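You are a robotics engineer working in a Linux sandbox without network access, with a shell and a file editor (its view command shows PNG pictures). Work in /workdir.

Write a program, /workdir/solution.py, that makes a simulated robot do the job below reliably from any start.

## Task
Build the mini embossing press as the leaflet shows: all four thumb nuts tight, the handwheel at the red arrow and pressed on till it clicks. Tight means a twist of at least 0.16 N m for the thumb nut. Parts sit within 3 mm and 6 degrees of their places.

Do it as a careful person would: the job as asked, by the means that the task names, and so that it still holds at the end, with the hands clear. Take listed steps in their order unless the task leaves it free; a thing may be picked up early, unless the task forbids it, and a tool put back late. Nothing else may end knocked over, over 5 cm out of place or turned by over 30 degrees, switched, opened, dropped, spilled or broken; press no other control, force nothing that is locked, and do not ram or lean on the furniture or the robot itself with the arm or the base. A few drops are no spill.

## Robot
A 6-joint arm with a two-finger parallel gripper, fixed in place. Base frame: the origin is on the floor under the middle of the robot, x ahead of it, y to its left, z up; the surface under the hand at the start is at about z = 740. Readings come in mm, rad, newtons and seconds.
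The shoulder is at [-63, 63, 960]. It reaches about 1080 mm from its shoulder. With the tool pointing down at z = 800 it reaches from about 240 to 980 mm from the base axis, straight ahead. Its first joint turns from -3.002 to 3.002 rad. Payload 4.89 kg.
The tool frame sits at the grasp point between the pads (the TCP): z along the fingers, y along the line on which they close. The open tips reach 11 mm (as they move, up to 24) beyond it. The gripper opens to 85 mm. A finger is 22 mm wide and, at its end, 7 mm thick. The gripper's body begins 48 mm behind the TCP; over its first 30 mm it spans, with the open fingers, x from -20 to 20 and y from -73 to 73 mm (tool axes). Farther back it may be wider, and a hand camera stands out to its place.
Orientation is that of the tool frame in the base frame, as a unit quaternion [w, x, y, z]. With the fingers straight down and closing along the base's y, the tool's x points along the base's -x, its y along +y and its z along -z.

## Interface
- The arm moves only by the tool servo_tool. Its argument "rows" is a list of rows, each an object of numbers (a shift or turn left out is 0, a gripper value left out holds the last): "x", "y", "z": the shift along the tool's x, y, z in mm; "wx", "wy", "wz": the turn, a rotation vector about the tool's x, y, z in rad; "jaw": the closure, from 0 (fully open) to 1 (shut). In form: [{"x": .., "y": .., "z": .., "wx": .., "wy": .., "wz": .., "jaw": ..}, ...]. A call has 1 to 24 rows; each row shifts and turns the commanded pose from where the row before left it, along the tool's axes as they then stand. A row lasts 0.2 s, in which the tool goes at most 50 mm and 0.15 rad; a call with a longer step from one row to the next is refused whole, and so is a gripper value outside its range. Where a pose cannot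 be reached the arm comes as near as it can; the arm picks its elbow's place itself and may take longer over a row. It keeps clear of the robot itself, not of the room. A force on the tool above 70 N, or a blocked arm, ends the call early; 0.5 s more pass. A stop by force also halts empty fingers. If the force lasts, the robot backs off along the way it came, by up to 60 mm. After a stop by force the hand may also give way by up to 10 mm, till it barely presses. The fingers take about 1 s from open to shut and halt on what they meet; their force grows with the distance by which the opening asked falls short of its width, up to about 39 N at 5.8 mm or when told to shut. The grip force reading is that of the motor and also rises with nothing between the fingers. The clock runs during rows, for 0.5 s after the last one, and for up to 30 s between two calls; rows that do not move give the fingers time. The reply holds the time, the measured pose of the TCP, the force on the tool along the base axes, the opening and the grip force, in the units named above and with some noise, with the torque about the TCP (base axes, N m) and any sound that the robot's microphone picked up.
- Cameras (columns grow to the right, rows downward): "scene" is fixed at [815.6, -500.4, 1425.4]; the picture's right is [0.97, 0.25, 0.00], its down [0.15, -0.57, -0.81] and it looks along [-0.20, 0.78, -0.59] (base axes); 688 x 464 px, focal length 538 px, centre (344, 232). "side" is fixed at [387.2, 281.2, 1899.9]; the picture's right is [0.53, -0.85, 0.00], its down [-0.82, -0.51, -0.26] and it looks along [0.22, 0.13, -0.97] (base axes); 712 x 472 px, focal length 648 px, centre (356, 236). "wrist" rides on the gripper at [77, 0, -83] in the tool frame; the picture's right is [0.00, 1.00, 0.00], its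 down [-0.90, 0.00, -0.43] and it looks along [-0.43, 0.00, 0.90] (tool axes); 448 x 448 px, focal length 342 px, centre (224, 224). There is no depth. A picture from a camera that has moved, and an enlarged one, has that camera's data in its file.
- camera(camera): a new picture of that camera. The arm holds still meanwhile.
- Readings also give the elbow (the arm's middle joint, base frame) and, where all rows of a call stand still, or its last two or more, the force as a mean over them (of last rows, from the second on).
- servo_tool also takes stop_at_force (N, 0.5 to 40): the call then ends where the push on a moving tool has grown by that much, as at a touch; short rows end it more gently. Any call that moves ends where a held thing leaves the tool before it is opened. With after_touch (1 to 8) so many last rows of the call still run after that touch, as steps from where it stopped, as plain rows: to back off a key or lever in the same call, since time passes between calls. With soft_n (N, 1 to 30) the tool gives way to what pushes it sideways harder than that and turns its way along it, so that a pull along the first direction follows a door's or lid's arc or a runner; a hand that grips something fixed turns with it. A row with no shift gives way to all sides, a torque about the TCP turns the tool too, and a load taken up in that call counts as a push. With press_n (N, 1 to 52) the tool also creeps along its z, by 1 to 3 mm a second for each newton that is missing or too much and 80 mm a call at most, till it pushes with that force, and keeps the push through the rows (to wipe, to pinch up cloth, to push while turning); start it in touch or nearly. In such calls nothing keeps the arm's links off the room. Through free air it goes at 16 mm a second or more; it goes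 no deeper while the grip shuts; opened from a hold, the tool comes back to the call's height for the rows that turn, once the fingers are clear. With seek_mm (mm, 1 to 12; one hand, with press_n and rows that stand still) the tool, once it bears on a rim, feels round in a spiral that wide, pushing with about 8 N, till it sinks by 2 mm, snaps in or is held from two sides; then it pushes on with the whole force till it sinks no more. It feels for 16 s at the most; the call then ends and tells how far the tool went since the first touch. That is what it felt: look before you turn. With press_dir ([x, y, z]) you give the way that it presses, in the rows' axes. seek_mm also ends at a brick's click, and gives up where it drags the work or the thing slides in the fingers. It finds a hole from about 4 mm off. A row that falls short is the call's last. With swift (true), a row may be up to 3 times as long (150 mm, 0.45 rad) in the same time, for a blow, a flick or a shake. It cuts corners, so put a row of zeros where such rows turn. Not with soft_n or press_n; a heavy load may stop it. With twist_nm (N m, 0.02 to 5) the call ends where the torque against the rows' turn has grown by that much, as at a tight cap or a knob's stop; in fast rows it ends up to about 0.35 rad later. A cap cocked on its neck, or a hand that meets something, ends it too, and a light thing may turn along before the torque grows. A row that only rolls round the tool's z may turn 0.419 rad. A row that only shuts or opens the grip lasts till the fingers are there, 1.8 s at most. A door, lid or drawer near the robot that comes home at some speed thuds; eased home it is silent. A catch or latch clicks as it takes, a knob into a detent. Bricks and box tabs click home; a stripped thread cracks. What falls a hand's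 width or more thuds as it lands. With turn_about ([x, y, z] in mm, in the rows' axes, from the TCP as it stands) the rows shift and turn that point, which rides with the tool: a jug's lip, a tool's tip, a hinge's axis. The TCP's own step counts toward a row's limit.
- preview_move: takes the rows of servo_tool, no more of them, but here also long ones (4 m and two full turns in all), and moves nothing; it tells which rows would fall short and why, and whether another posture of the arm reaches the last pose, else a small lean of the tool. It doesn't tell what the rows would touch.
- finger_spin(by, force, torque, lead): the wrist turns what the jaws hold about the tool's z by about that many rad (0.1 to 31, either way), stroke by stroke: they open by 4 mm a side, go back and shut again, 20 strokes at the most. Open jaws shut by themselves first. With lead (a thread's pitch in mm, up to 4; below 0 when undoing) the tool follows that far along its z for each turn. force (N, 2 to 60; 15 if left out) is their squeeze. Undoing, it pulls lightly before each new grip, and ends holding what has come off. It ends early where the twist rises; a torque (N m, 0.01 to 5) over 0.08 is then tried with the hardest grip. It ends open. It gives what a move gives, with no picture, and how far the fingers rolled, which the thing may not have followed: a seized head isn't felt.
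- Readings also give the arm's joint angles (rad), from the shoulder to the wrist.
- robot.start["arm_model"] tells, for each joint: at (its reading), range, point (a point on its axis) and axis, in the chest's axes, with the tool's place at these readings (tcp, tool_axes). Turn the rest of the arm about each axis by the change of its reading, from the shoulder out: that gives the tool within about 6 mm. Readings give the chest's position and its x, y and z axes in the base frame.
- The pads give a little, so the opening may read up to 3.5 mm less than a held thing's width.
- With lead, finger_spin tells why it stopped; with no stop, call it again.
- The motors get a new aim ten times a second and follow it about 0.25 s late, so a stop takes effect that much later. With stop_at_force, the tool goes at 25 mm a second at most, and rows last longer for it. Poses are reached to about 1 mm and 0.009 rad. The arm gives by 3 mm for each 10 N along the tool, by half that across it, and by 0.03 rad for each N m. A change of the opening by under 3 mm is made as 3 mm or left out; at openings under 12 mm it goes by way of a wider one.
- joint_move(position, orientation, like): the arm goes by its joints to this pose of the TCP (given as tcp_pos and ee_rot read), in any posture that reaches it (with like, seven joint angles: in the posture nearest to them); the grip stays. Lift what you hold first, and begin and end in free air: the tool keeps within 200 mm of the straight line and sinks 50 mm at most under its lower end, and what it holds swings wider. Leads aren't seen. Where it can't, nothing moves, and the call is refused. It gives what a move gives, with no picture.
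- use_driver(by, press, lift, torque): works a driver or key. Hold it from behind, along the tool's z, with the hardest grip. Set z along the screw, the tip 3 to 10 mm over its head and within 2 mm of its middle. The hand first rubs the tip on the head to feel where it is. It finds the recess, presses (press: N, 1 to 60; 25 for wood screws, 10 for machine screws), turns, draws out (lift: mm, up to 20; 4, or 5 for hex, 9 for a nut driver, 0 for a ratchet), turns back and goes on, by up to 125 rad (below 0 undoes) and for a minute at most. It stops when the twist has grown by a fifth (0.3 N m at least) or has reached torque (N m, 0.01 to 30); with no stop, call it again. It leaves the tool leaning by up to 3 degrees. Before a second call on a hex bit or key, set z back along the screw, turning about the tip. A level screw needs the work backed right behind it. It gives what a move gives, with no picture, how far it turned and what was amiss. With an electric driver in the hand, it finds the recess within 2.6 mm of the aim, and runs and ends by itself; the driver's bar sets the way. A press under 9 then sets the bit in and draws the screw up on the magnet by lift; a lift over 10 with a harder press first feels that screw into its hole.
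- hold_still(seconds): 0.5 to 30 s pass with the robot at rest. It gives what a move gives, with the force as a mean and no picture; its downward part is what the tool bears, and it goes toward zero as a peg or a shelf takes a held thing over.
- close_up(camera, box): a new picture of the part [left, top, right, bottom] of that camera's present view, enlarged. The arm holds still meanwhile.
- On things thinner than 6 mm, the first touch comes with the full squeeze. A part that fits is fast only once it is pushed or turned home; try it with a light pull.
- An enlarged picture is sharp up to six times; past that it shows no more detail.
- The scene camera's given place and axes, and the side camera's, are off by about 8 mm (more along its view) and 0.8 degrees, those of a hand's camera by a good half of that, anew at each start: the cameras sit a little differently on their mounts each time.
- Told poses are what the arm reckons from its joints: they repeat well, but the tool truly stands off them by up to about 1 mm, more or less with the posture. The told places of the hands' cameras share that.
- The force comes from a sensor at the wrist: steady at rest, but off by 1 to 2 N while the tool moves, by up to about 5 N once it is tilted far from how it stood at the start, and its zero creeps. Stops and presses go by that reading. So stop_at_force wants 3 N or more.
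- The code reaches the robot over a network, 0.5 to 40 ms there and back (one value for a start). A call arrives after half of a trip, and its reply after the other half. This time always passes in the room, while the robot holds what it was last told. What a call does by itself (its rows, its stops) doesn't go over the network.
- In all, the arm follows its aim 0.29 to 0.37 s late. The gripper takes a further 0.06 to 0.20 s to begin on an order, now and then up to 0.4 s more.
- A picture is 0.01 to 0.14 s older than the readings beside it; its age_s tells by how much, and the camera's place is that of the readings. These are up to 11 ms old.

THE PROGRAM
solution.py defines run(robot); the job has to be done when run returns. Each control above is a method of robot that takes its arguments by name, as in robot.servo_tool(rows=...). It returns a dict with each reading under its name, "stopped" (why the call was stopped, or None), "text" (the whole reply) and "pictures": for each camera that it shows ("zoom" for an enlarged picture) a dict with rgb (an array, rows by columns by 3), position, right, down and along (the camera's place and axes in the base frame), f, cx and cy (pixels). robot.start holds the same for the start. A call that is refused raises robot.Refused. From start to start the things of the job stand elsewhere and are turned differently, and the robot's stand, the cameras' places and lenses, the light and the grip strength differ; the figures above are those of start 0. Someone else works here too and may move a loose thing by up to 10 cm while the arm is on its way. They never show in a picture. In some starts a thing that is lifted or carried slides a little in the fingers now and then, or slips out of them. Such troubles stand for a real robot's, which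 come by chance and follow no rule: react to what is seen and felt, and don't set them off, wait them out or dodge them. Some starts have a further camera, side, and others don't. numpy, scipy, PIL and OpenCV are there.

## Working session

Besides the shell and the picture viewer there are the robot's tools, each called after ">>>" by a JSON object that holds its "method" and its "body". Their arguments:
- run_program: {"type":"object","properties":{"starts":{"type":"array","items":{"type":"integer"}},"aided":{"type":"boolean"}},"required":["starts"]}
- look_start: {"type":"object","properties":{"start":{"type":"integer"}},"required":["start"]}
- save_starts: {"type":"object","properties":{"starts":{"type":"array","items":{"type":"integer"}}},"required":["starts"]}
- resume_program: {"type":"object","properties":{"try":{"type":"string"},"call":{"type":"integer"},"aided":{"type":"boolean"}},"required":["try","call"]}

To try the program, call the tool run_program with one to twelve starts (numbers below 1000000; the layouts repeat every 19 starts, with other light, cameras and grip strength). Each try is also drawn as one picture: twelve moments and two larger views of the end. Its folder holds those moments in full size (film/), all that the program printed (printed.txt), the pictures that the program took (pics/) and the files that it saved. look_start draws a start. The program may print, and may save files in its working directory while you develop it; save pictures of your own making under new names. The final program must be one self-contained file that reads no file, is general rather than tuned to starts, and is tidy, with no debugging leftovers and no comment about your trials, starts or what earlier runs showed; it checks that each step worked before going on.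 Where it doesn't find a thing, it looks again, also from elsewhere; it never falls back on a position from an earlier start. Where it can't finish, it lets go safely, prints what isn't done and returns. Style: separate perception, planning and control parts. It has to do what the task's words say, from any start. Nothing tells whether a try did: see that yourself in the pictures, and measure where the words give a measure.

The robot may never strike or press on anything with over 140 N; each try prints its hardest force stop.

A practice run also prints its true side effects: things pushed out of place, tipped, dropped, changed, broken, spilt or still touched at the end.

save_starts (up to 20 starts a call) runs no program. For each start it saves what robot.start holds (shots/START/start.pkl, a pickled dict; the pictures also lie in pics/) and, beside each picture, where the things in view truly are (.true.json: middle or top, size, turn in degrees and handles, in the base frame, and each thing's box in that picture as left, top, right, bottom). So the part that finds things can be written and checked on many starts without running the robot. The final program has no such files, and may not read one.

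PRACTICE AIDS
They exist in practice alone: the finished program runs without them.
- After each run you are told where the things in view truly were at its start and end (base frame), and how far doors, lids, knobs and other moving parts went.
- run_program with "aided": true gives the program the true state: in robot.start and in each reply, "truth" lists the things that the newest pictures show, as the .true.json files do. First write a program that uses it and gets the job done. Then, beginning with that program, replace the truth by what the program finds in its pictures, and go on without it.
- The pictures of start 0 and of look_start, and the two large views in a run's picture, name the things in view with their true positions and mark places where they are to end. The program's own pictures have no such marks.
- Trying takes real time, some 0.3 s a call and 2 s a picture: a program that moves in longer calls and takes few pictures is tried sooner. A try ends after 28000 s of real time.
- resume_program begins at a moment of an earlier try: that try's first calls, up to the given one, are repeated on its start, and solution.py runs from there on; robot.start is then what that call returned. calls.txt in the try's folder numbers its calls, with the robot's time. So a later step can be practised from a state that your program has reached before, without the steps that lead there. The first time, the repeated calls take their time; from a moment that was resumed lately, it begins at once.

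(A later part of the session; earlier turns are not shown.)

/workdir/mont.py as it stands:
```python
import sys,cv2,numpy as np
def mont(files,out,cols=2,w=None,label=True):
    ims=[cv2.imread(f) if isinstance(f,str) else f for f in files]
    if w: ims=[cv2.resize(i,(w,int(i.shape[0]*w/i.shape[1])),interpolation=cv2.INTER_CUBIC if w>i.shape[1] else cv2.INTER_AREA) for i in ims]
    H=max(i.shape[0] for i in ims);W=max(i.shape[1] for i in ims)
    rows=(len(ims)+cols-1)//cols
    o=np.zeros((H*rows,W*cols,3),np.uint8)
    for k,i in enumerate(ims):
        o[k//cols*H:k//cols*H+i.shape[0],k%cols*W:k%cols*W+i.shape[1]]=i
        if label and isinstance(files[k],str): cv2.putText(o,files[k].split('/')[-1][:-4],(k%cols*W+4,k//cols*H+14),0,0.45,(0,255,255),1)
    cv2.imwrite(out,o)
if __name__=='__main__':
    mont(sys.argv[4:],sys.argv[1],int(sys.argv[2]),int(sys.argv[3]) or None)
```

View /workdir/v/a.png

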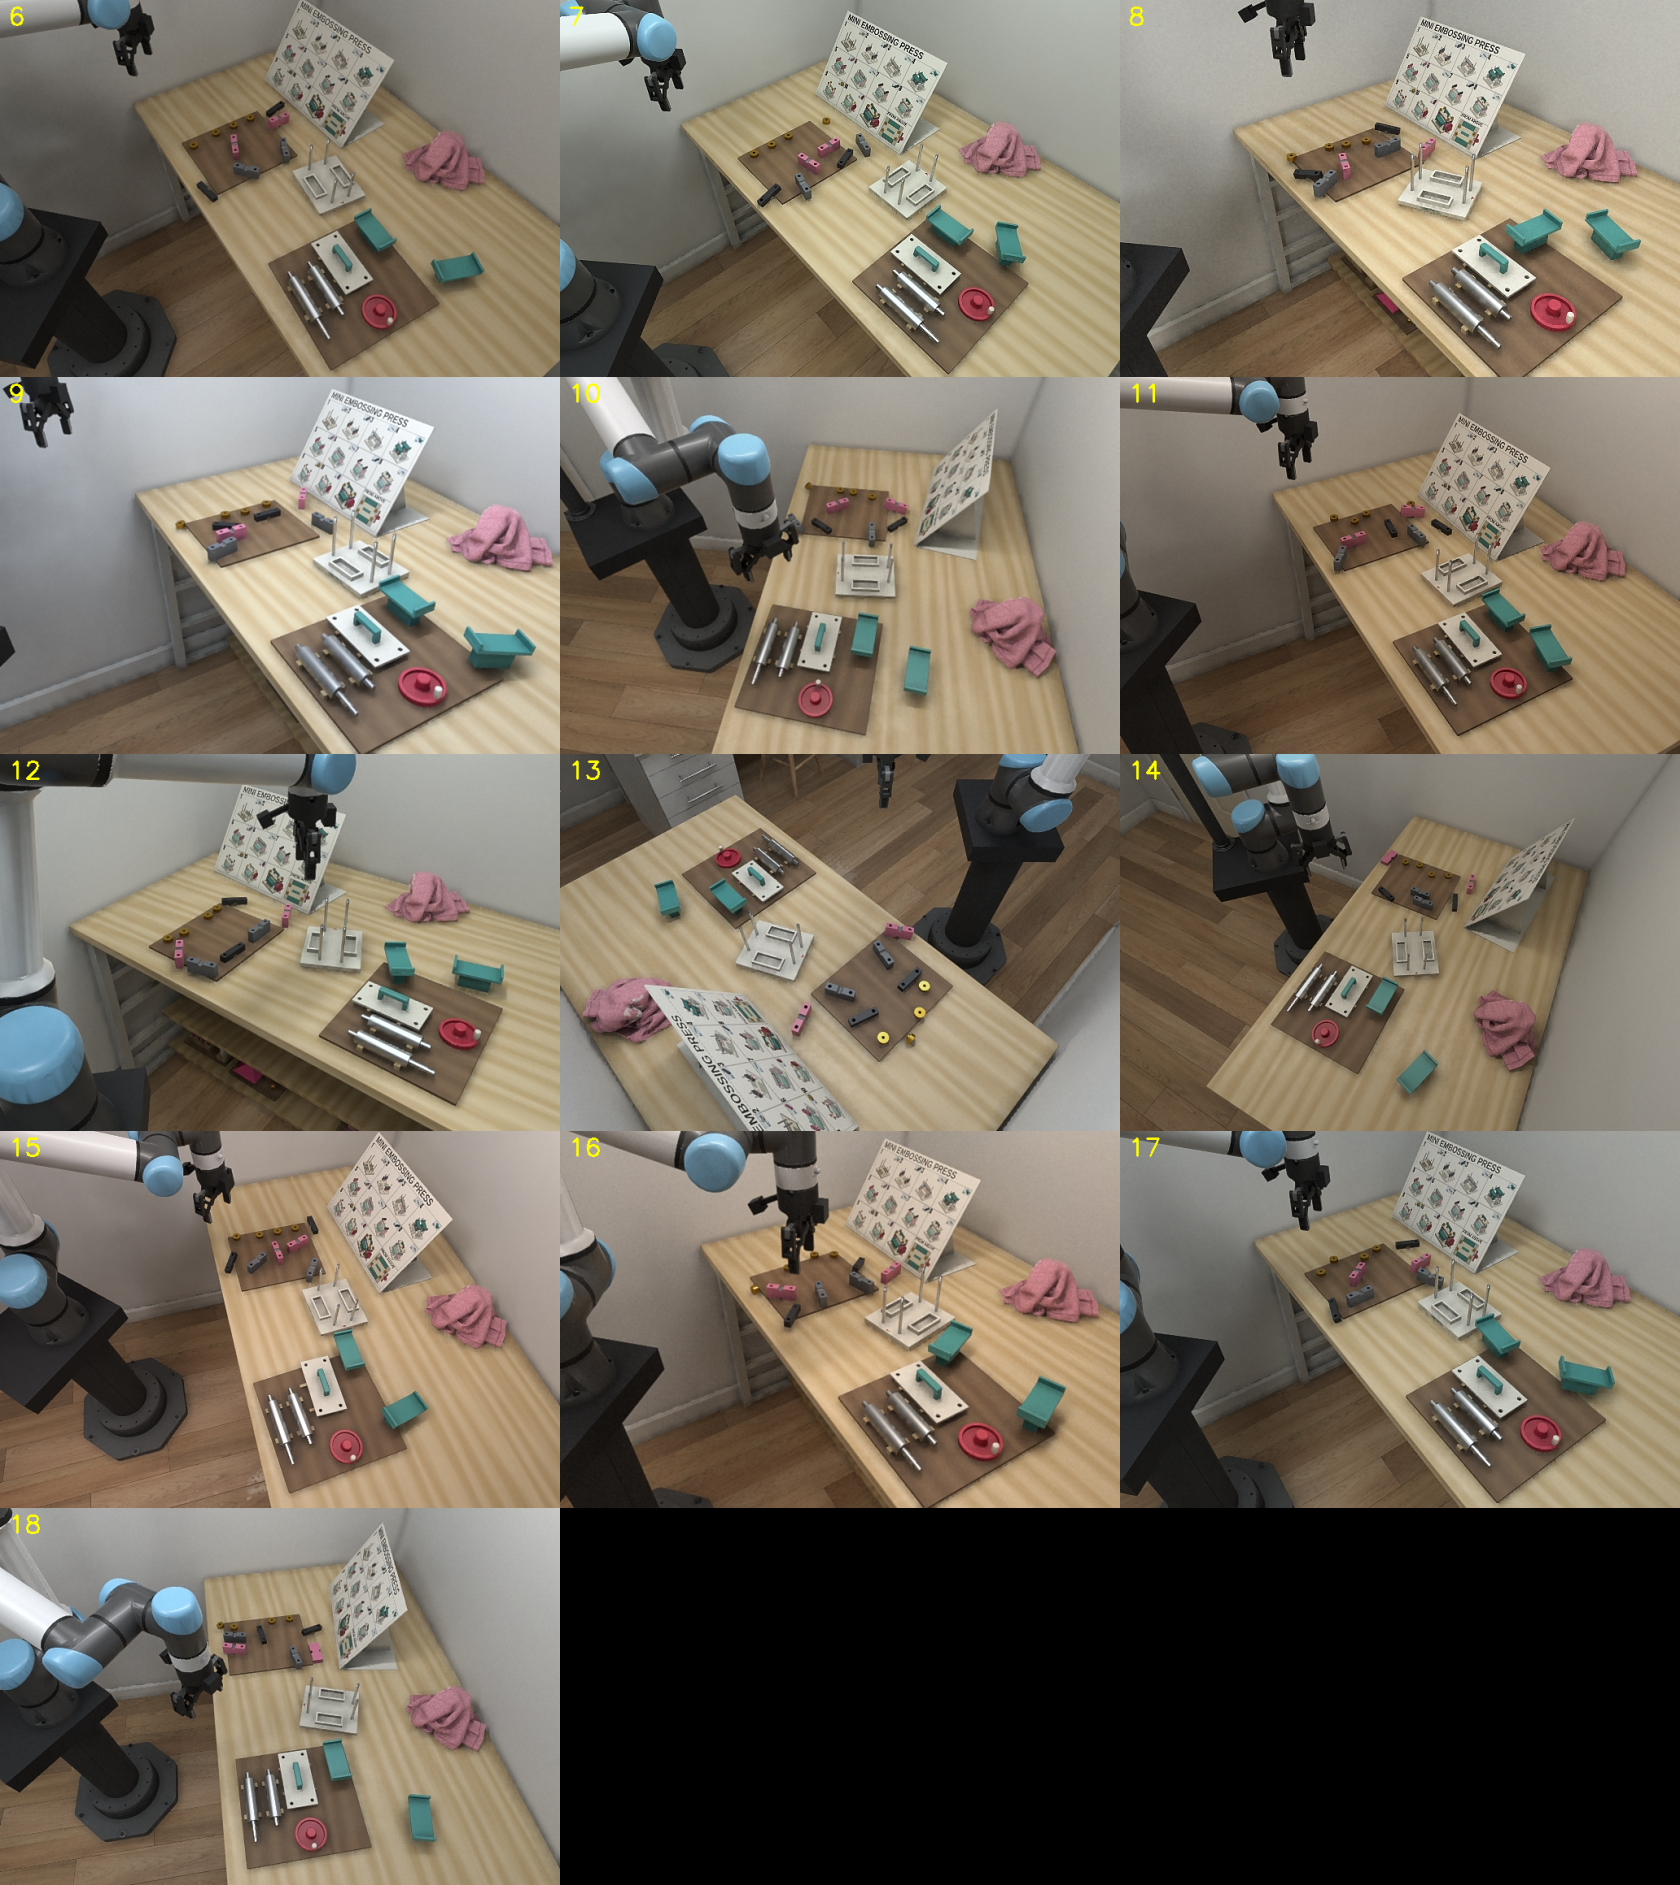

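```bash
cd /workdir; cat > solution.py <<'EOF'
import numpy as np, cv2, os, sys, time, pickle
from scipy.spatial.transform import Rotation as Rot
def pose(r):
    w,x,y,z=r['ee_rot']; return np.array(r['tcp_pos'],float), Rot.from_quat([x,y,z,w]).as_matrix()
def down(yaw,tilt=0):
    R=np.array([[-1,0,0],[0,1,0],[0,0,-1.]])
    return Rot.from_euler('z',yaw,degrees=True).as_matrix()@R@Rot.from_euler('y',tilt,degrees=True).as_matrix()
def rows(p0,R0,p1,R1,v=45,w=0.14,jaw=None):
    rv=Rot.from_matrix(R0.T@R1).as_rotvec()
    n=int(max(1,np.ceil(np.linalg.norm(p1-p0)/v),np.ceil(np.linalg.norm(rv)/w)))
    out=[];R=R0
    for i in range(n):
        d=R.T@(p1-p0)/n
        out.append(dict(x=d[0],y=d[1],z=d[2],wx=rv[0]/n,wy=rv[1]/n,wz=rv[2]/n))
        if jaw is not None: out[-1]['jaw']=jaw
        R=R@Rot.from_rotvec(rv/n).as_matrix()
    return out
def run(robot):
    print(os.getcwd(), __file__ if '__file__' in globals() else None, sys.path, os.path.exists('/workdir/mont.py'), os.cpu_count())
    st={'r':robot.start}
    log=[]
    def go(p,R,jaw=None):
        p=np.array(p,float)
        p0,R0=pose(st['r']); rs=rows(p0,R0,p,R,jaw=jaw)
        t=time.time()
        while rs:
            st['r']=robot.servo_tool(rows=rs[:24]); rs=rs[24:]
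        p1,R1=pose(st['r'])
        print('go',p,'err',(p1-p).round(2),Rot.from_matrix(R1@R.T).as_rotvec().round(4),st['r']['stopped'],list(st['r'].get('pictures',{})),round(time.time()-t,2),st['r']['clock'],st['r']['joint angles'])
    def pic(box=None,cam='wrist'):
        t=time.time()
        r=robot.close_up(camera=cam,box=box) if box else robot.camera(camera=cam)
        print('pic',round(time.time()-t,2),list(r.keys()))
        log.append((st['r'],r))
        return r
    go([560,400,1050],down(0)); print(st['r']['text'])
    r=pic(); print(r['text'])
    c=np.array([682,397,0.])
    def look(tg,yaw,tilt,dist):
        R=down(yaw,tilt)
        along=R@np.array([-0.43,0,0.9]); along/=np.linalg.norm(along)
        up=R@np.array([0.9,0,0.43])
        d=along+0.15*up; d/=np.linalg.norm(d)
        return np.array(tg)-d*dist-R@np.array([77,0,-83.]),R
    for yaw,tilt in ((30,0),(30,20),(30,-20),(-60,0),(-130,0),(-60,10),(30,10),(110,0)):
        go(*look([682,397,790],yaw,tilt,310)); pic()
    pic([112,60,336,284])
    go([600,300,1000],down(20))
    pic(cam='scene');pic(cam='side')
    r=robot.servo_tool(rows=[{'x':0}]); print(r['text'])
    r=robot.servo_tool(rows=[{'x':0.3}]); print(r['text'])
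    r=robot.servo_tool(rows=[{'x':0.3}]); print(r['tcp_pos'],r['ee_rot'])
    r=robot.servo_tool(rows=[{'x':0.3}]); print(r['tcp_pos'],r['ee_rot'])
    r=robot.servo_tool(rows=[{'x':0.3}]); print(r['tcp_pos'],r['ee_rot'])
    r=robot.servo_tool(rows=[{'x':-0.3}]); print(r['tcp_pos'],r['ee_rot'])
    r=robot.servo_tool(rows=[{'x':-0.3}]); print(r['tcp_pos'],r['ee_rot'])
    r=robot.servo_tool(rows=[{'wz':0.003}]); print(r['tcp_pos'],r['ee_rot'])
    r=robot.hold_still(seconds=1); print(r['text'])
    st['r']=r
    for j in (0.2,0.4,0.6,0.8,1.0):
        r=robot.servo_tool(rows=[{'jaw':j}]); print(j,r['width'],r['gripper_force'],r['clock'],r['tcp_pos'],r['ee_rot'])
    pic()
    r=robot.preview_move(rows=[{'x':-600}]); print(r)
    r=robot.joint_move(position=[700,100,1000],orientation=[0,0,1,0]); print(r['text'])
    pickle.dump(log,open('log.pkl','wb'))
EOF
```

```text
(no output)
```

>>> {"method": "run_program", "body": {"starts": [0]}}

```text
start 0: the program ran to its end; ended at 42 s after 39 calls; force stops 0; side effects: none; picture: runs/003_start0/film.png
truly, at the start (base frame, mm): press base middle [682.0, 397.0, 801.0], turned 69.0 degrees; foot bearing middle [486.0, 443.0, 765.0], turned -64.0 degrees; foot bearing middle [570.0, 516.0, 765.0], turned -45.0 degrees; double bearing middle [325.0, 420.0, 749.0], turned -135.0 degrees; double bearing middle [528.0, 559.0, 765.0], turned -45.0 degrees; bearing cap middle [463.0, 535.0, 757.0], turned -135.0 degrees; bearing cap middle [598.0, 632.0, 753.0], turned -65.0 degrees; long drive roller middle [753.0, 36.0, 763.0], turned 49.0 degrees; short idle roller middle [779.0, 89.0, 763.0], turned 49.0 degrees; feed table middle [833.0, 290.0, 779.0], turned -170.0 degrees; feed table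 middle [1047.0, 320.0, 771.0], turned -102.0 degrees; handle plate middle [798.0, 170.0, 776.0], turned -41.0 degrees; thumb nut middle [353.0, 528.0, 755.0], turned -153.0 degrees; thumb nut middle [373.0, 571.0, 755.0], turned -135.0 degrees; thumb nut middle [419.0, 617.0, 755.0], turned -135.0 degrees; thumb nut middle [482.0, 673.0, 755.0], turned 48.0 degrees
truly, at the end (base frame, mm): press base middle [682.0, 397.0, 801.0], turned 69.0 degrees; foot bearing middle [486.0, 443.0, 765.0], turned -64.0 degrees; foot bearing middle [570.0, 516.0, 765.0], turned -45.0 degrees; double bearing middle [325.0, 420.0, 749.0], turned -135.0 degrees; double bearing middle [528.0, 559.0, 765.0], turned -45.0 degrees; bearing cap middle [463.0, 535.0, 757.0], turned -135.0 degrees; bearing cap middle [598.0, 632.0, 753.0], turned -65.0 degrees; long drive roller middle [753.0, 36.0, 763.0], turned 49.0 degrees; short idle roller middle [779.0, 89.0, 763.0], turned 49.0 degrees; feed table middle [833.0, 290.0, 779.0], turned -170.0 degrees; feed table middle [1047.0, 320.0, 771.0], turned -102.0 degrees; handle plate middle [798.0, 170.0, 776.0], turned -41.0 degrees; thumb nut middle [353.0, 528.0, 755.0], turned -153.0 degrees; thumb nut middle [373.0, 571.0, 755.0], turned -135.0 degrees; thumb nut middle [419.0, 617.0, 755.0], turned -135.0 degrees; thumb nut middle [482.0, 673.0, 755.0], turned 48.0 degrees
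pper_force: 0.0
joint angles: [0.288, 0.311, 0.0, 1.58, 1.894, 1.571, -0.059]
elbow: [183.0, 43.9, 1365.0]
joints allow a turn about the tool's z of: [2.967, -2.967]
chest position: [0.1, -0.1, 959.9]
chest axes: [[1.0, 0.0, 0.0], [0.0, 1.0, 0.0], [0.0, 0.0, 1.0]]
clock: 26.9
tcp_pos: [599.5, 300.0, 999.3]
ee_rot: [0.001, -0.173, 0.985, 0.0]
wrist_force: [0.5, 0.4, 0.4]
wrist_torque: [-0.05, 0.09, 0.01]
width: 85.2
gripper_force: 0.1
joint angles: [0.288, 0.311, 0.0, 1.58, 1.894, 1.571, -0.059]
elbow: [183.0, 43.9, 1365.0]
joints allow a turn about the tool's z of: [2.967, -2.967]
chest position: [0.1, -0.1, 959.9]
chest axes: [[1.0, 0.0, 0.0], [0.0, 1.0, 0.0], [0.0, 0.0, 1.0]]
[599.5, 300.0, 999.3] [0.001, -0.173, 0.985, 0.0]
[598.7, 299.9, 999.4] [0.001, -0.173, 0.985, 0.0]
[598.7, 299.9, 999.4] [0.001, -0.173, 0.985, 0.0]
[598.7, 299.9, 999.4] [0.001, -0.173, 0.985, 0.0]
[598.7, 299.9, 999.4] [0.001, -0.173, 0.985, 0.0]
[598.7, 299.9, 999.4] [0.001, -0.173, 0.985, 0.0]
clock: 33.8
tcp_pos: [598.7, 299.9, 999.4]
ee_rot: [0.001, -0.173, 0.985, 0.0]
wrist_force: [0.6, 0.3, 0.3]
mean force: [0.6, 0.44, 0.39]
wrist_torque: [-0.03, 0.09, 0.02]
width: 85.2
gripper_force: 0.1
joint angles: [0.288, 0.309, 0.0, 1.583, 1.894, 1.571, -0.059]
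elbow: [182.1, 43.1, 1365.0]
chest position: [0.1, -0.1, 959.9]
chest axes: [[1.0, 0.0, 0.0], [0.0, 1.0, 0.0], [0.0, 0.0, 1.0]]
0.2 68.4 0.2 35.1 [599.3, 300.0, 999.3] [0.001, -0.173, 0.985, 0.0]
0.4 51.2 0.1 36.4 [599.3, 300.0, 999.3] [0.001, -0.173, 0.985, 0.0]
0.6 34.4 0.0 37.6 [599.3, 300.0, 999.3] [0.001, -0.173, 0.985, 0.0]
0.8 17.2 0.1 38.9 [599.3, 300.0, 999.3] [0.001, -0.173, 0.985, 0.0]
1.0 0.0 29.2 40.2 [599.3, 300.0, 999.3] [0.001, -0.173, 0.985, 0.0]
pic 0.42 ['stopped', 'text', 'taken', 'pictures']
{'stopped': None, 'text': 'would fall short: row 1 (row 1: joint 3 at its end (1 is at the shoulder); short by 336.0 mm and 0.0 rad; no clear posture reaches the last pose from here)', 'would fall short': 'row 1 (row 1: joint 3 at its end (1 is at the shoulder); short by 336.0 mm and 0.0 rad; no clear posture reaches the last pose from here)', 'pictures': {}}
clock: 41.5
tcp_pos: [700.7, 99.7, 999.7]
ee_rot: [0.0, 0.0, 1.0, 0.002]
wrist_force: [0.4, 0.3, -0.7]
wrist_torque: [-0.07, 0.07, -0.01]
width: 0.0
gripper_force: 28.5
joint angles: [-0.054, 0.382, 0.0, 1.48, 1.862, 1.567, -0.054]
elbow: [219.0, -1.8, 1353.9]
chest position: [0.1, -0.2, 959.9]
chest axes: [[1.0, -0.0003, 0.0], [0.0003, 1.0, 0.0], [0.0, 0.0, 1.0]]
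```

```bash
cd /workdir; d=$(ls -d runs/* | tail -1); ls $d $d/pics; cat $d/printed.txt
```

```text
runs/003_start0:
calls.txt
film
film.png
log.pkl
pics
printed.txt
solution.py

runs/003_start0/pics:
000_scene.json
000_scene.png
000_side.json
000_side.png
000_wrist.json
000_wrist.png
002_wrist.json
002_wrist.png
004_wrist.json
004_wrist.png
007_wrist.json
007_wrist.png
009_wrist.json
009_wrist.png
012_wrist.json
012_wrist.png
014_wrist.json
014_wrist.png
017_wrist.json
017_wrist.png
019_wrist.json
019_wrist.png
022_wrist.json
022_wrist.png
023_zoom.json
023_zoom.png
025_scene.json
025_scene.png
026_side.json
026_side.png
043_wrist.json
043_wrist.png
go [ 560.  400. 1050.] err [ 0.6 -0.3 -0.2] [0.    0.004 0.   ] None [] 0.92 2.5 [0.463, 0.339, 0.0, 1.408, 1.745, 1.569, 0.463]
clock: 2.5
tcp_pos: [560.6, 399.7, 1049.8]
ee_rot: [-0.002, 0.0, 1.0, 0.0]
wrist_force: [0.1, 0.2, 0.2]
wrist_torque: [-0.03, 0.03, 0.02]
width: 85.2
gripper_force: 0.1
joint angles: [0.463, 0.339, 0.0, 1.408, 1.745, 1.569, 0.463]
elbow: [183.0, 68.9, 1361.1]
joints allow a turn about the tool's z of: [2.443, -3.491]
chest position: [0.2, -0.1, 959.9]
chest axes: [[1.0, -0.0001, -0.0001], [0.0001, 1.0, 0.0], [0.0001, 0.0, 1.0]]
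pic 0.43 ['stopped', 'text', 'taken', 'pictures']
taken
go [ 670.06550385  390.10961544 1003.40993903] err [-0.27 -0.61  0.49] [ 0.003  -0.0033  0.0022] None [] 0.56 4.2 [0.382, 0.559, 0.0, 1.203, 1.765, 1.571, -0.143]
pic 0.36 ['stopped', 'text', 'taken', 'pictures']
go [733.99686748 427.02040544 995.25304554] err [-4.9  -2.42  0.95] [ 0.021  -0.0315  0.0003] None [] 0.44 5.5 [0.407, 1.166, 0.0, 0.066, 0.923, 1.606, -0.112]
pic 0.43 ['stopped', 'text', 'taken', 'pictures']
go [607.57361659 354.0299075  985.82644428] err [-1.87 -0.93  0.47] [-0.0063  0.0021 -0.0029] None [] 0.63 7.6 [0.346, 0.272, 0.0, 1.799, 2.414, 1.517, -0.166]
pic 0.37 ['stopped', 'text', 'taken', 'pictures']
go [ 675.10961544  408.93449615 1003.40993903] err [ 0.79  0.17 -0.21] [-0.0042  0.0047 -0.0028] None [] 0.91 10.7 [0.405, 0.606, 0.0, 1.129, 1.728, 1.573, 1.456]
pic 0.43 ['stopped', 'text', 'taken', 'pictures']
go [ 690.85810765  407.55668161 1003.40993903] err [-0.06  0.14 -0.71] [ 0.0017 -0.0036  0.001 ] None [] 0.59 13.2 [0.394, 0.63, 0.0, 1.093, 1.726, 1.571, 2.662]
pic 0.44 ['stopped', 'text', 'taken', 'pictures']
go [ 693.74341937  376.659801   1002.56076797] err [-0.24  0.14  0.94] [ 0.0037 -0.0033  0.    ] None [] 0.75 15.7 [0.295, 0.595, 0.0, 1.147, 1.705, 1.398, 1.339]
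pic 0.39 ['stopped', 'text', 'taken', 'pictures']
go [ 702.340199    408.74341937 1002.56076797] err [ 0.36 -0.44 -0.36] [-0.0048  0.0004  0.0047] None [] 1.03 19.1 [0.398, 0.792, 0.0, 0.778, 1.396, 1.597, -0.129]
pic 0.32 ['stopped', 'text', 'taken', 'pictures']
go [ 686.71330063  384.05031294 1003.40993903] err [-0.21  0.75 -0.11] [ 0.0011  0.0016 -0.0009] None [] 0.96 21.9 [0.367, 0.592, 0.0, 1.152, 1.742, 1.569, -1.553]
pic 0.5 ['stopped', 'text', 'taken', 'pictures']
pic 0.38 ['stopped', 'text', '2.00 times; it has an f, cx and cy of its own', 'pictures']
go [ 600.  300. 1000.] err [-0.4  0.1 -0.7] [ 0.0007 -0.0039 -0.0033] None [] 0.91 25.1 [0.288, 0.311, 0.0, 1.581, 1.894, 1.571, -0.058]
pic 0.5 ['stopped', 'text', 'taken', 'pictures']
pic 0.43 ['stopped', 'text', 'taken', 'pictures']
clock: 26.0
tcp_pos: [599.5, 300.0, 999.3]
ee_rot: [0.001, -0.173, 0.985, 0.0]
wrist_force: [0.7, 0.3, 0.2]
mean force: [0.64, 0.22, 0.26]
wrist_torque: [-0.04, 0.11, 0.01]
width: 85.2
gripper_force: 0.0
joint angles: [0.288, 0.311, 0.0, 1.58, 1.894, 1.571, -0.059]
elbow: [183.0, 43.9, 1365.0]
joints allow a turn about the tool's z of: [2.967, -2.967]
chest position: [0.1, -0.1, 959.9]
chest axes: [[1.0, 0.0, 0.0], [0.0, 1.0, 0.0], [0.0, 0.0, 1.0]]
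clock: 26.9
tcp_pos: [599.5, 300.0, 999.3]
ee_rot: [0.001, -0.173, 0.985, 0.0]
wrist_force: [0.5, 0.4, 0.4]
wrist_torque: [-0.05, 0.09, 0.01]
width: 85.2
gripper_force: 0.1
joint angles: [0.288, 0.311, 0.0, 1.58, 1.894, 1.571, -0.059]
elbow: [183.0, 43.9, 1365.0]
joints allow a turn about the tool's z of: [2.967, -2.967]
chest position: [0.1, -0.1, 959.9]
chest axes: [[1.0, 0.0, 0.0], [0.0, 1.0, 0.0], [0.0, 0.0, 1.0]]
[599.5, 300.0, 999.3] [0.001, -0.173, 0.985, 0.0]
[598.7, 299.9, 999.4] [0.001, -0.173, 0.985, 0.0]
[598.7, 299.9, 999.4] [0.001, -0.173, 0.985, 0.0]
[598.7, 299.9, 999.4] [0.001, -0.173, 0.985, 0.0]
[598.7, 299.9, 999.4] [0.001, -0.173, 0.985, 0.0]
[598.7, 299.9, 999.4] [0.001, -0.173, 0.985, 0.0]
clock: 33.8
tcp_pos: [598.7, 299.9, 999.4]
ee_rot: [0.001, -0.173, 0.985, 0.0]
wrist_force: [0.6, 0.3, 0.3]
mean force: [0.6, 0.44, 0.39]
wrist_torque: [-0.03, 0.09, 0.02]
width: 85.2
gripper_force: 0.1
joint angles: [0.288, 0.309, 0.0, 1.583, 1.894, 1.571, -0.059]
elbow: [182.1, 43.1, 1365.0]
chest position: [0.1, -0.1, 959.9]
chest axes: [[1.0, 0.0, 0.0], [0.0, 1.0, 0.0], [0.0, 0.0, 1.0]]
0.2 68.4 0.2 35.1 [599.3, 300.0, 999.3] [0.001, -0.173, 0.985, 0.0]
0.4 51.2 0.1 36.4 [599.3, 300.0, 999.3] [0.001, -0.173, 0.985, 0.0]
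0.6 34.4 0.0 37.6 [599.3, 300.0, 999.3] [0.001, -0.173, 0.985, 0.0]
0.8 17.2 0.1 38.9 [599.3, 300.0, 999.3] [0.001, -0.173, 0.985, 0.0]
1.0 0.0 29.2 40.2 [599.3, 300.0, 999.3] [0.001, -0.173, 0.985, 0.0]
pic 0.42 ['stopped', 'text', 'taken', 'pictures']
{'stopped': None, 'text': 'would fall short: row 1 (row 1: joint 3 at its end (1 is at the shoulder); short by 336.0 mm and 0.0 rad; no clear posture reaches the last pose from here)', 'would fall short': 'row 1 (row 1: joint 3 at its end (1 is at the shoulder); short by 336.0 mm and 0.0 rad; no clear posture reaches the last pose from here)', 'pictures': {}}
clock: 41.5
tcp_pos: [700.7, 99.7, 999.7]
ee_rot: [0.0, 0.0, 1.0, 0.002]
wrist_force: [0.4, 0.3, -0.7]
wrist_torque: [-0.07, 0.07, -0.01]
width: 0.0
gripper_force: 28.5
joint angles: [-0.054, 0.382, 0.0, 1.48, 1.862, 1.567, -0.054]
elbow: [219.0, -1.8, 1353.9]
chest position: [0.1, -0.2, 959.9]
chest axes: [[1.0, -0.0003, 0.0], [0.0003, 1.0, 0.0], [0.0, 0.0, 1.0]]
```

```bash
cd /workdir; d=runs/003_start0/pics; python3 mont.py v/a.png 3 560 $d/002_wrist.png $d/004_wrist.png $d/007_wrist.png $d/009_wrist.png $d/012_wrist.png $d/014_wrist.png $d/022_wrist.png $d/023_zoom.png $d/043_wrist.png;  python3 mont.py v/b.png 2 0 $d/025_scene.png $d/026_side.png; cat $d/023_zoom.json $d/022_wrist.json
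```

```text
{"position": [713.1, 312.3, 1085.3], "right": [-0.9402, -0.3406, -0.0007], "down": [-0.3074, 0.8477, 0.4323], "along": [-0.1466, 0.4066, -0.9017], "f": 685.1, "cx": 224.0, "cy": 328.0, "age_s": 0.141}{"position": [713.1, 312.3, 1085.3], "right": [-0.9402, -0.3406, -0.0007], "down": [-0.3074, 0.8477, 0.4323], "along": [-0.1466, 0.4066, -0.9017], "f": 342.5, "cx": 224.0, "cy": 224.0, "age_s": 0.131}
```

View /workdir/v/a.png

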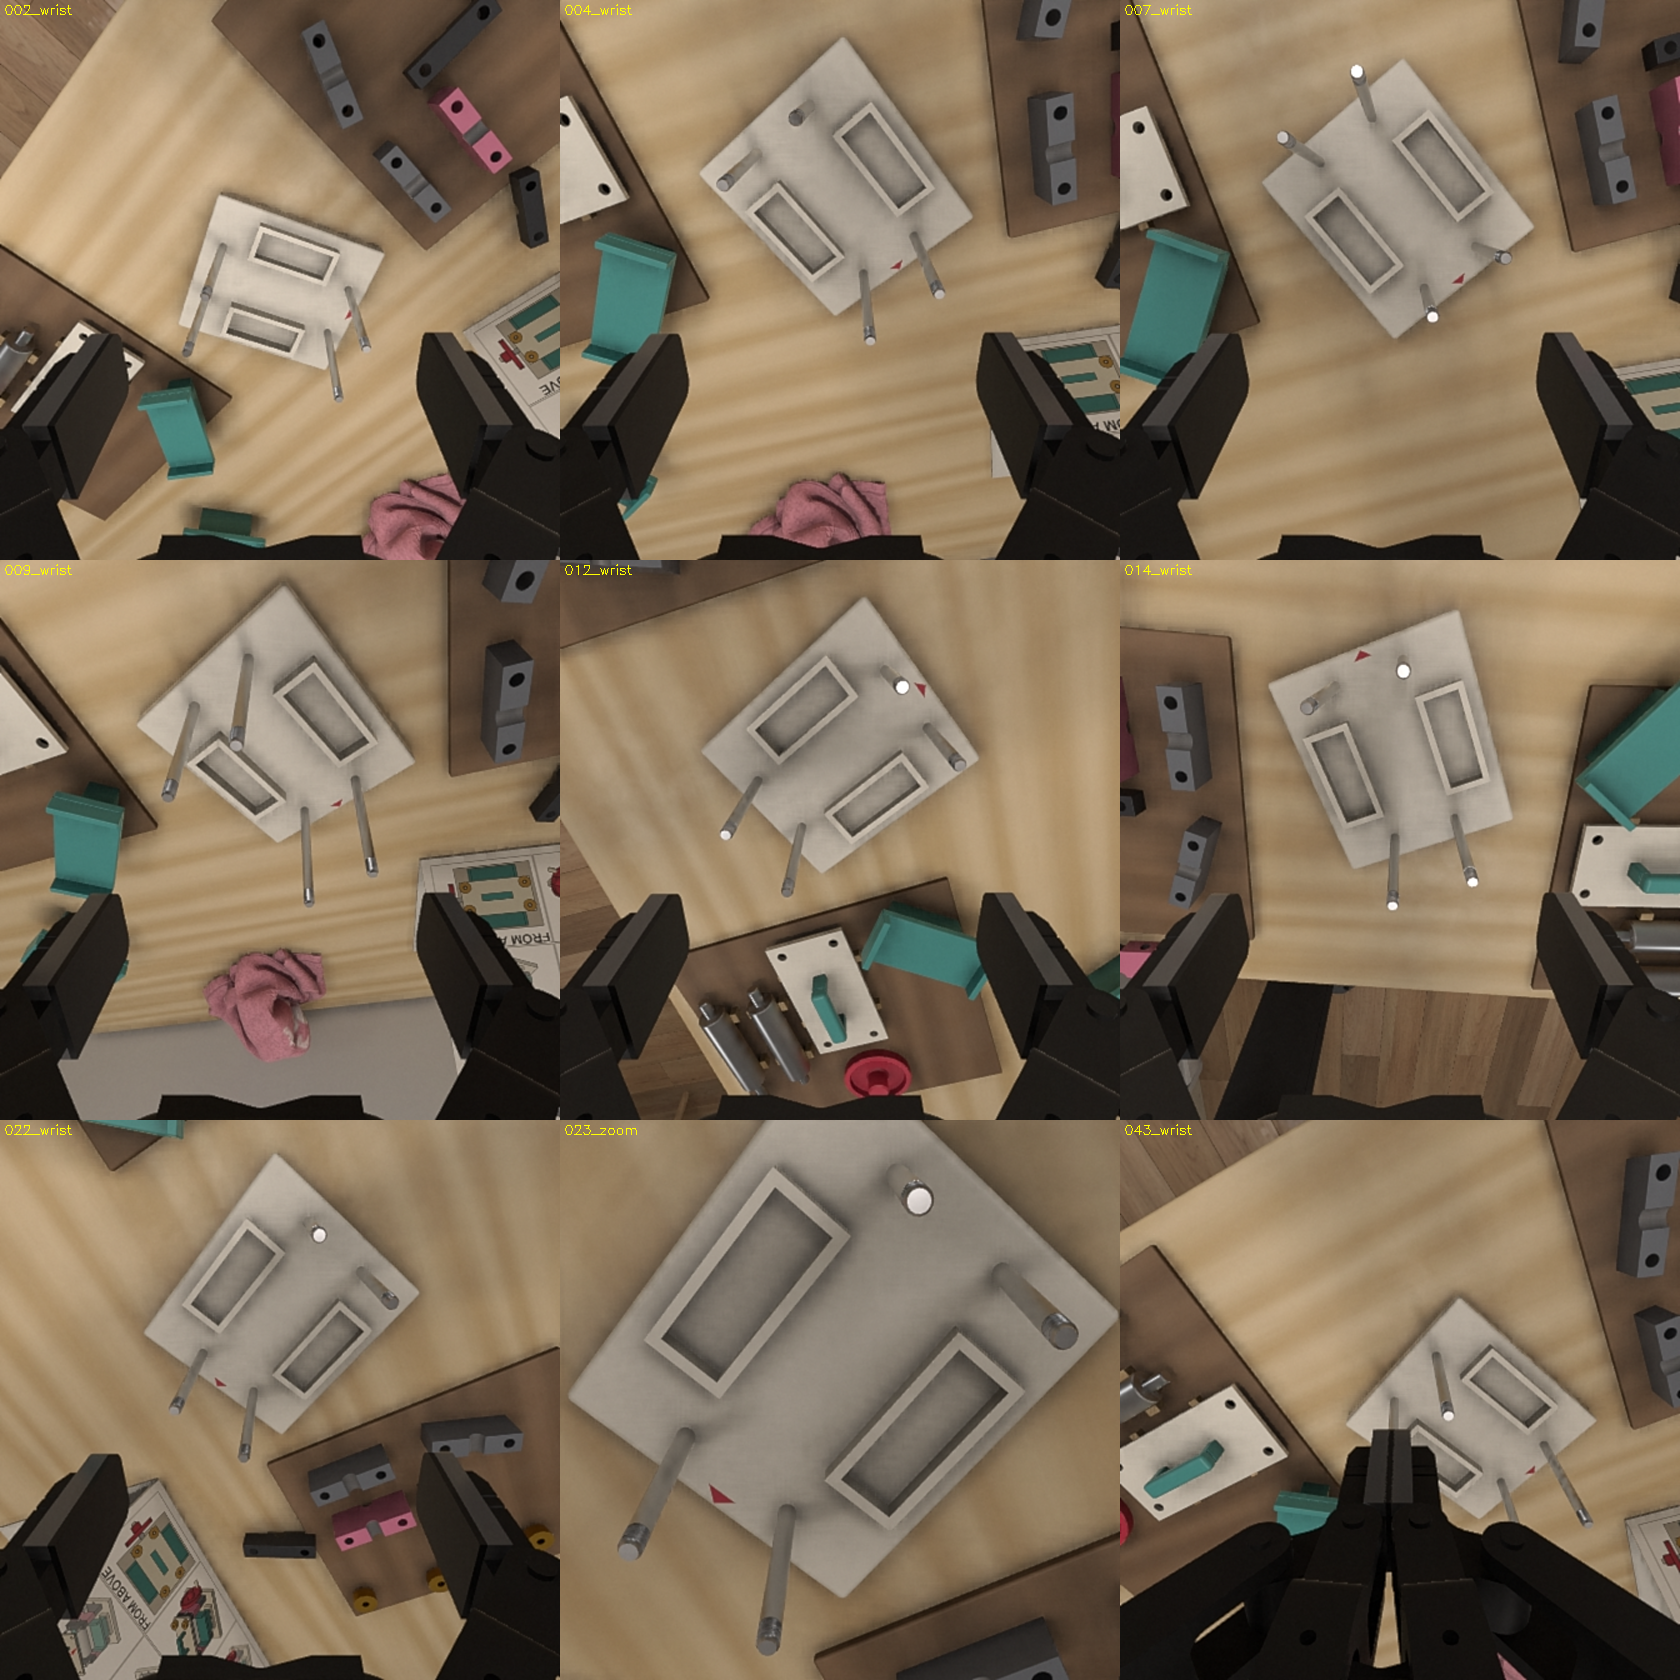

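View /workdir/v/b.png

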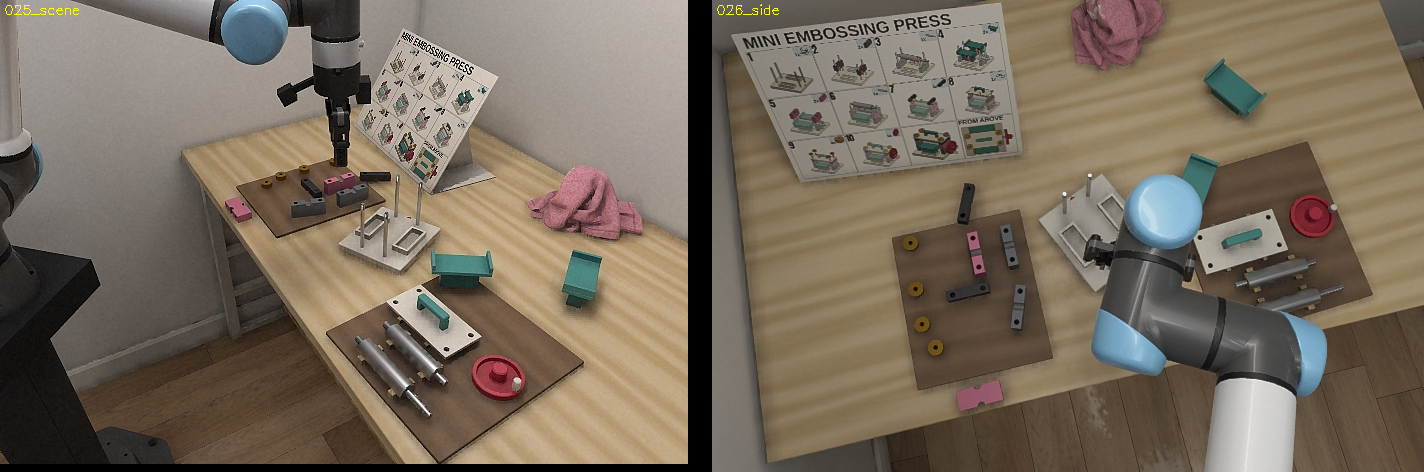

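```bash
cd /workdir; cat > xlib.py <<'EOF'
import numpy as np, cv2, os, sys, time, pickle
from scipy.spatial.transform import Rotation as Rot
np.set_printoptions(precision=2,suppress=True,linewidth=160)
def pose(r):
    w,x,y,z=r['ee_rot']; return np.array(r['tcp_pos'],float), Rot.from_quat([x,y,z,w]).as_matrix()
def down(yaw,tilt=0,roll=0):
    R=np.array([[-1,0,0],[0,1,0],[0,0,-1.]])
    return Rot.from_euler('z',yaw,degrees=True).as_matrix()@R@Rot.from_euler('y',tilt,degrees=True).as_matrix()@Rot.from_euler('x',roll,degrees=True).as_matrix()
def rows(p0,R0,p1,R1,v=45,w=0.14,jaw=None):
    rv=Rot.from_matrix(R0.T@R1).as_rotvec()
    n=int(max(1,np.ceil(np.linalg.norm(p1-p0)/v),np.ceil(np.linalg.norm(rv)/w)))
    out=[];R=R0
    for i in range(n):
        d=R.T@(p1-p0)/n
        out.append(dict(x=d[0],y=d[1],z=d[2],wx=rv[0]/n,wy=rv[1]/n,wz=rv[2]/n))
        if jaw is not None: out[-1]['jaw']=jaw
        R=R@Rot.from_rotvec(rv/n).as_matrix()
    return out
def proj(p,X):
    d=np.asarray(X,float)-p['position']; z=d@p['along']
    return np.stack([p['cx']+p['f']*(d@p['right'])/z,p['cy']+p['f']*(d@p['down'])/z],-1)
class X:
    def __init__(s,robot):
        s.rb=robot; s.r=robot.start; s.log=[]; s.p,s.R=pose(s.r)
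    def go(s,p,R=None,jaw=None,v=45,w=0.14,quiet=False,**kw):
        p=np.array(p,float); R=s.R if R is None else R
        rs=rows(s.p,s.R,p,R,v,w,jaw)
        while rs:
            s.r=s.rb.servo_tool(rows=rs[:24],**kw); rs=rs[24:]
            if s.r['stopped']: break
        p1,R1=pose(s.r)
        if not quiet: print('go',p,'err',p1-p,Rot.from_matrix(R1@R.T).as_rotvec()*57.3,s.r['stopped'],'F',s.r['wrist_force'],s.r['wrist_torque'],'w',s.r['width'],'t',s.r['clock'], s.extra())
        s.p,s.R=(p,R) if not s.r['stopped'] and np.linalg.norm(p1-p)<3 and not kw else (p1,R1)
        return s.r
    def extra(s):
        known=('clock','tcp_pos','ee_rot','wrist_','width','gripper_force','joint angles','elbow','joints allow','chest','truth')
        return [l for l in s.r['text'].split('\n') if not l.startswith(known)]
    def show(s,r,tag=''):
        s.r=r; print(tag,r['tcp_pos'],r['ee_rot'],r['stopped'],'F',r['wrist_force'],r['wrist_torque'],'w',r['width'],r['gripper_force'],'t',r['clock'],s.extra())
    def sync(s): s.p,s.R=pose(s.r)
    def jaw(s,w):
        s.show(s.rb.servo_tool(rows=[{'jaw':float(np.clip(1-w/85.2,0,1))}]),'jaw')
    def pic(s,box=None,cam='wrist',tag=''):
        r=s.rb.close_up(camera=cam,box=[int(b) for b in box]) if box is not None else s.rb.camera(camera=cam)
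        p=list(r['pictures'].values())[0]
        s.log.append(dict(tag=tag,cam=cam,pic=p,r={k:v for k,v in s.r.items() if k!='pictures'},truth=r.get('truth')))
        return p
    def lookpose(s,tg,yaw,tilt,dist,roll=0):
        R=down(yaw,tilt,roll)
        along=R@np.array([-0.43,0,0.9]); along/=np.linalg.norm(along)
        up=R@np.array([0.9,0,0.43])
        d=along+0.1*up; d/=np.linalg.norm(d)
        return np.array(tg)-d*dist-R@np.array([77,0,-83.]),R
    def look(s,tg,yaw,tilt,dist,half=None,roll=0,tag=''):
        s.go(*s.lookpose(tg,yaw,tilt,dist,roll))
        p=s.pic(tag=tag)
        if half:
            c=proj(p,tg); h=half*342/dist
            p=s.pic([c[0]-h,c[1]-h,c[0]+h,c[1]+h],tag=tag+'z')
        return p
    def save(s): pickle.dump(s.log,open('log.pkl','wb'))
EOF
cat > solution.py <<'EOF'
import sys; sys.path.insert(0,'/workdir')
from xlib import *
def run(robot):
    x=X(robot)
    x.go([500,400,1050],down(20))
    for yaw,tilt in ((20,-30),(-50,-20),(-120,-10),(20,10),(100,-10)):
        x.look([682,397,790],yaw,tilt,300,125,tag='base')
    x.go(x.p+[0,0,50],down(20))
    for tg,half,tag in (([570,516,765],50,'foot'),([528,559,765],50,'pink'),([463,535,757],50,'cap'),([419,617,755],25,'nut'),([325,420,749],50,'pinkside')):
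        for yaw,tilt in ((45,-35),(-30,-25),(45,20)):
            x.look(tg,yaw,tilt,220,half,tag=tag)
    x.go([500,200,1000],down(0))
    for tg,half,tag in (([753,36,763],105,'long'),([779,89,763],95,'short'),([798,170,770],100,'plate'),([833,290,779],70,'table'),([905,55,760],65,'wheel')):
        for yaw,tilt in ((45,-35),(-45,-30),(-100,-10),(20,10)):
            x.look(tg,yaw,tilt,240,half,tag=tag)
    x.look([700,-25,763],45,-40,200,30,tag='tip')
    x.look([815,-30,763],45,-30,200,30,tag='tip')
    x.look([815,-30,763],100,-40,200,30,tag='tip')
    # gripper
    for yaw in (15,105):
        x.go([760,-100,1000],down(yaw))
        for w in (85,50,18,0):
            x.jaw(w)
            p=x.pic(cam='scene',tag='grip')
            c=proj(p,x.p+[0,0,70])
            x.pic([c[0]-130,c[1]-120,c[0]+130,c[1]+110],cam='scene',tag=f'grip{yaw}_{w}')
            x.pic(tag=f'fingers{w}')
    x.save()
EOF
```

```text
(no output)
```

>>> {"method": "run_program", "body": {"starts": [0], "aided": true}}

```text
start 0: the program ran to its end; ended at 144 s after 166 calls; force stops 0; side effects: none; picture: runs/004_start0/film.png
truly, at the start (base frame, mm): press base middle [682.0, 397.0, 801.0], turned 69.0 degrees; foot bearing middle [486.0, 443.0, 765.0], turned -64.0 degrees; foot bearing middle [570.0, 516.0, 765.0], turned -45.0 degrees; double bearing middle [325.0, 420.0, 749.0], turned -135.0 degrees; double bearing middle [528.0, 559.0, 765.0], turned -45.0 degrees; bearing cap middle [463.0, 535.0, 757.0], turned -135.0 degrees; bearing cap middle [598.0, 632.0, 753.0], turned -65.0 degrees; long drive roller middle [753.0, 36.0, 763.0], turned 49.0 degrees; short idle roller middle [779.0, 89.0, 763.0], turned 49.0 degrees; feed table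 middle [833.0, 290.0, 779.0], turned -170.0 degrees; feed table middle [1047.0, 320.0, 771.0], turned -102.0 degrees; handle plate middle [798.0, 170.0, 776.0], turned -41.0 degrees; thumb nut middle [353.0, 528.0, 755.0], turned -153.0 degrees; thumb nut middle [373.0, 571.0, 755.0], turned -135.0 degrees; thumb nut middle [419.0, 617.0, 755.0], turned -135.0 degrees; thumb nut middle [482.0, 673.0, 755.0], turned 48.0 degrees
truly, at the end (base frame, mm): press base middle [682.0, 397.0, 801.0], turned 69.0 degrees; foot bearing middle [486.0, 443.0, 765.0], turned -64.0 degrees; foot bearing middle [570.0, 516.0, 765.0], turned -45.0 degrees; double bearing middle [325.0, 420.0, 749.0], turned -135.0 degrees; double bearing middle [528.0, 559.0, 765.0], turned -45.0 degrees; bearing cap middle [463.0, 535.0, 757.0], turned -135.0 degrees; bearing cap middle [598.0, 632.0, 753.0], turned -65.0 degrees; long drive roller middle [753.0, 36.0, 763.0], turned 49.0 degrees; short idle roller middle [779.0, 89.0, 763.0], turned 49.0 degrees; feed table middle [833.0, 290.0, 779.0], turned -170.0 degrees; feed table middle [1047.0, 320.0, 771.0], turned -102.0 degrees; handle plate middle [798.0, 170.0, 776.0], turned -41.0 degrees; thumb nut middle [353.0, 528.0, 755.0], turned -153.0 degrees; thumb nut middle [373.0, 571.0, 755.0], turned -135.0 degrees; thumb nut middle [419.0, 617.0, 755.0], turned -135.0 degrees; thumb nut middle [482.0, 673.0, 755.0], turned 48.0 degrees
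 -0.62  3.32] [-0.48 -0.58 -0.23] None F [2.0, 0.8, 0.0] [-0.1, 0.3, 0.13] w 85.2 t 110.4 []
go [851.8 108.2 881.4] err [ 0.1 -0.4  0.3] [ 0.21  0.03 -0.24] None F [0.6, -1.6, 0.3] [0.18, 0.14, 0.09] w 85.2 t 113.6 []
go [910.07  83.74 899.81] err [ 0.23 -0.74 -0.41] [ 0.16  0.15 -0.2 ] None F [-0.7, -0.4, 0.1] [0.08, -0.08, 0.01] w 85.2 t 115.9 []
go [924.17  61.98 901.36] err [-2.27  0.12 -1.16] [-0.33 -0.79 -4.15] None F [-0.2, -0.3, 0.4] [0.04, -0.01, 0.0] w 85.2 t 120.1 ['out of reach, approached as far as the arm can: row 16 (row 16: joint 3 at its end (1 is at the shoulder); short by 3.0 mm and 0.07 rad)']
go [657.16 -67.84 849.39] err [-9.86 18.24 -3.49] [-0.54 -1.09 -4.1 ] None F [2.6, 0.2, -0.4] [-0.03, 0.33, 0.24] w 85.2 t 122.6 []
go [783.41 -61.59 858.6 ] err [-0.01  0.09 -1.3 ] [0.01 0.36 0.35] None F [1.6, 1.3, -0.3] [-0.17, 0.24, 0.06] w 85.2 t 124.2 []
go [825.52 -89.67 849.39] err [ 0.38  0.87 -0.79] [0.11 0.04 0.12] None F [0.8, 1.2, 0.3] [-0.16, 0.1, 0.11] w 85.2 t 126.3 []
go [ 760. -100. 1000.] err [ 1.  -0.5 -0.9] [0.2  0.26 0.06] None F [0.1, -0.1, 0.2] [0.02, 0.06, -0.01] w 85.2 t 129.4 []
jaw [761.0, -100.4, 998.8] [-0.003, -0.132, 0.991, 0.001] None F [0.3, 0.1, 0.1] [-0.01, 0.09, 0.0] w 85.2 0.1 t 130.3 ['mean force: [0.3, 0.04, 0.08]']
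jaw [761.0, -100.4, 998.9] [-0.003, -0.132, 0.991, 0.001] None F [0.3, 0.1, 0.1] [0.0, 0.08, -0.01] w 50.4 0.1 t 131.8 ['mean force: [0.29, 0.02, 0.08]']
jaw [761.0, -100.4, 998.9] [-0.003, -0.132, 0.991, 0.001] None F [0.4, 0.0, 0.0] [0.0, 0.09, -0.02] w 18.4 0.0 t 133.3 ['mean force: [0.28, 0.05, 0.08]']
jaw [761.0, -100.4, 998.9] [-0.003, -0.132, 0.991, 0.001] None F [0.3, -0.1, 0.0] [0.02, 0.07, -0.01] w 0.0 29.0 t 134.7 ['mean force: [0.29, 0.05, 0.08]']
go [ 760. -100. 1000.] err [ 0.9  0.  -1. ] [-0.11  0.23  0.11] None F [-0.2, 0.3, 0.1] [-0.07, 0.0, 0.03] w 0.0 t 137.8 []
jaw [760.9, -100.0, 998.9] [0.002, 0.794, -0.608, -0.001] None F [-0.2, 0.1, 0.0] [-0.03, 0.01, 0.03] w 85.2 0.1 t 139.9 ['mean force: [-0.2, 0.14, 0.05]']
jaw [760.9, -100.0, 998.9] [0.002, 0.794, -0.608, -0.001] None F [-0.2, 0.2, 0.0] [-0.06, 0.0, 0.03] w 50.0 0.1 t 141.4 ['mean force: [-0.19, 0.14, 0.01]']
jaw [760.9, -100.0, 998.9] [0.002, 0.794, -0.608, -0.001] None F [-0.3, 0.2, 0.2] [-0.05, -0.02, 0.04] w 18.0 0.1 t 143.0 ['mean force: [-0.18, 0.13, 0.03]']
jaw [760.9, -100.0, 998.9] [0.002, 0.794, -0.608, -0.001] None F [-0.3, 0.2, 0.0] [-0.06, -0.01, 0.04] w 0.0 30.8 t 144.3 ['mean force: [-0.2, 0.13, 0.02]']
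```

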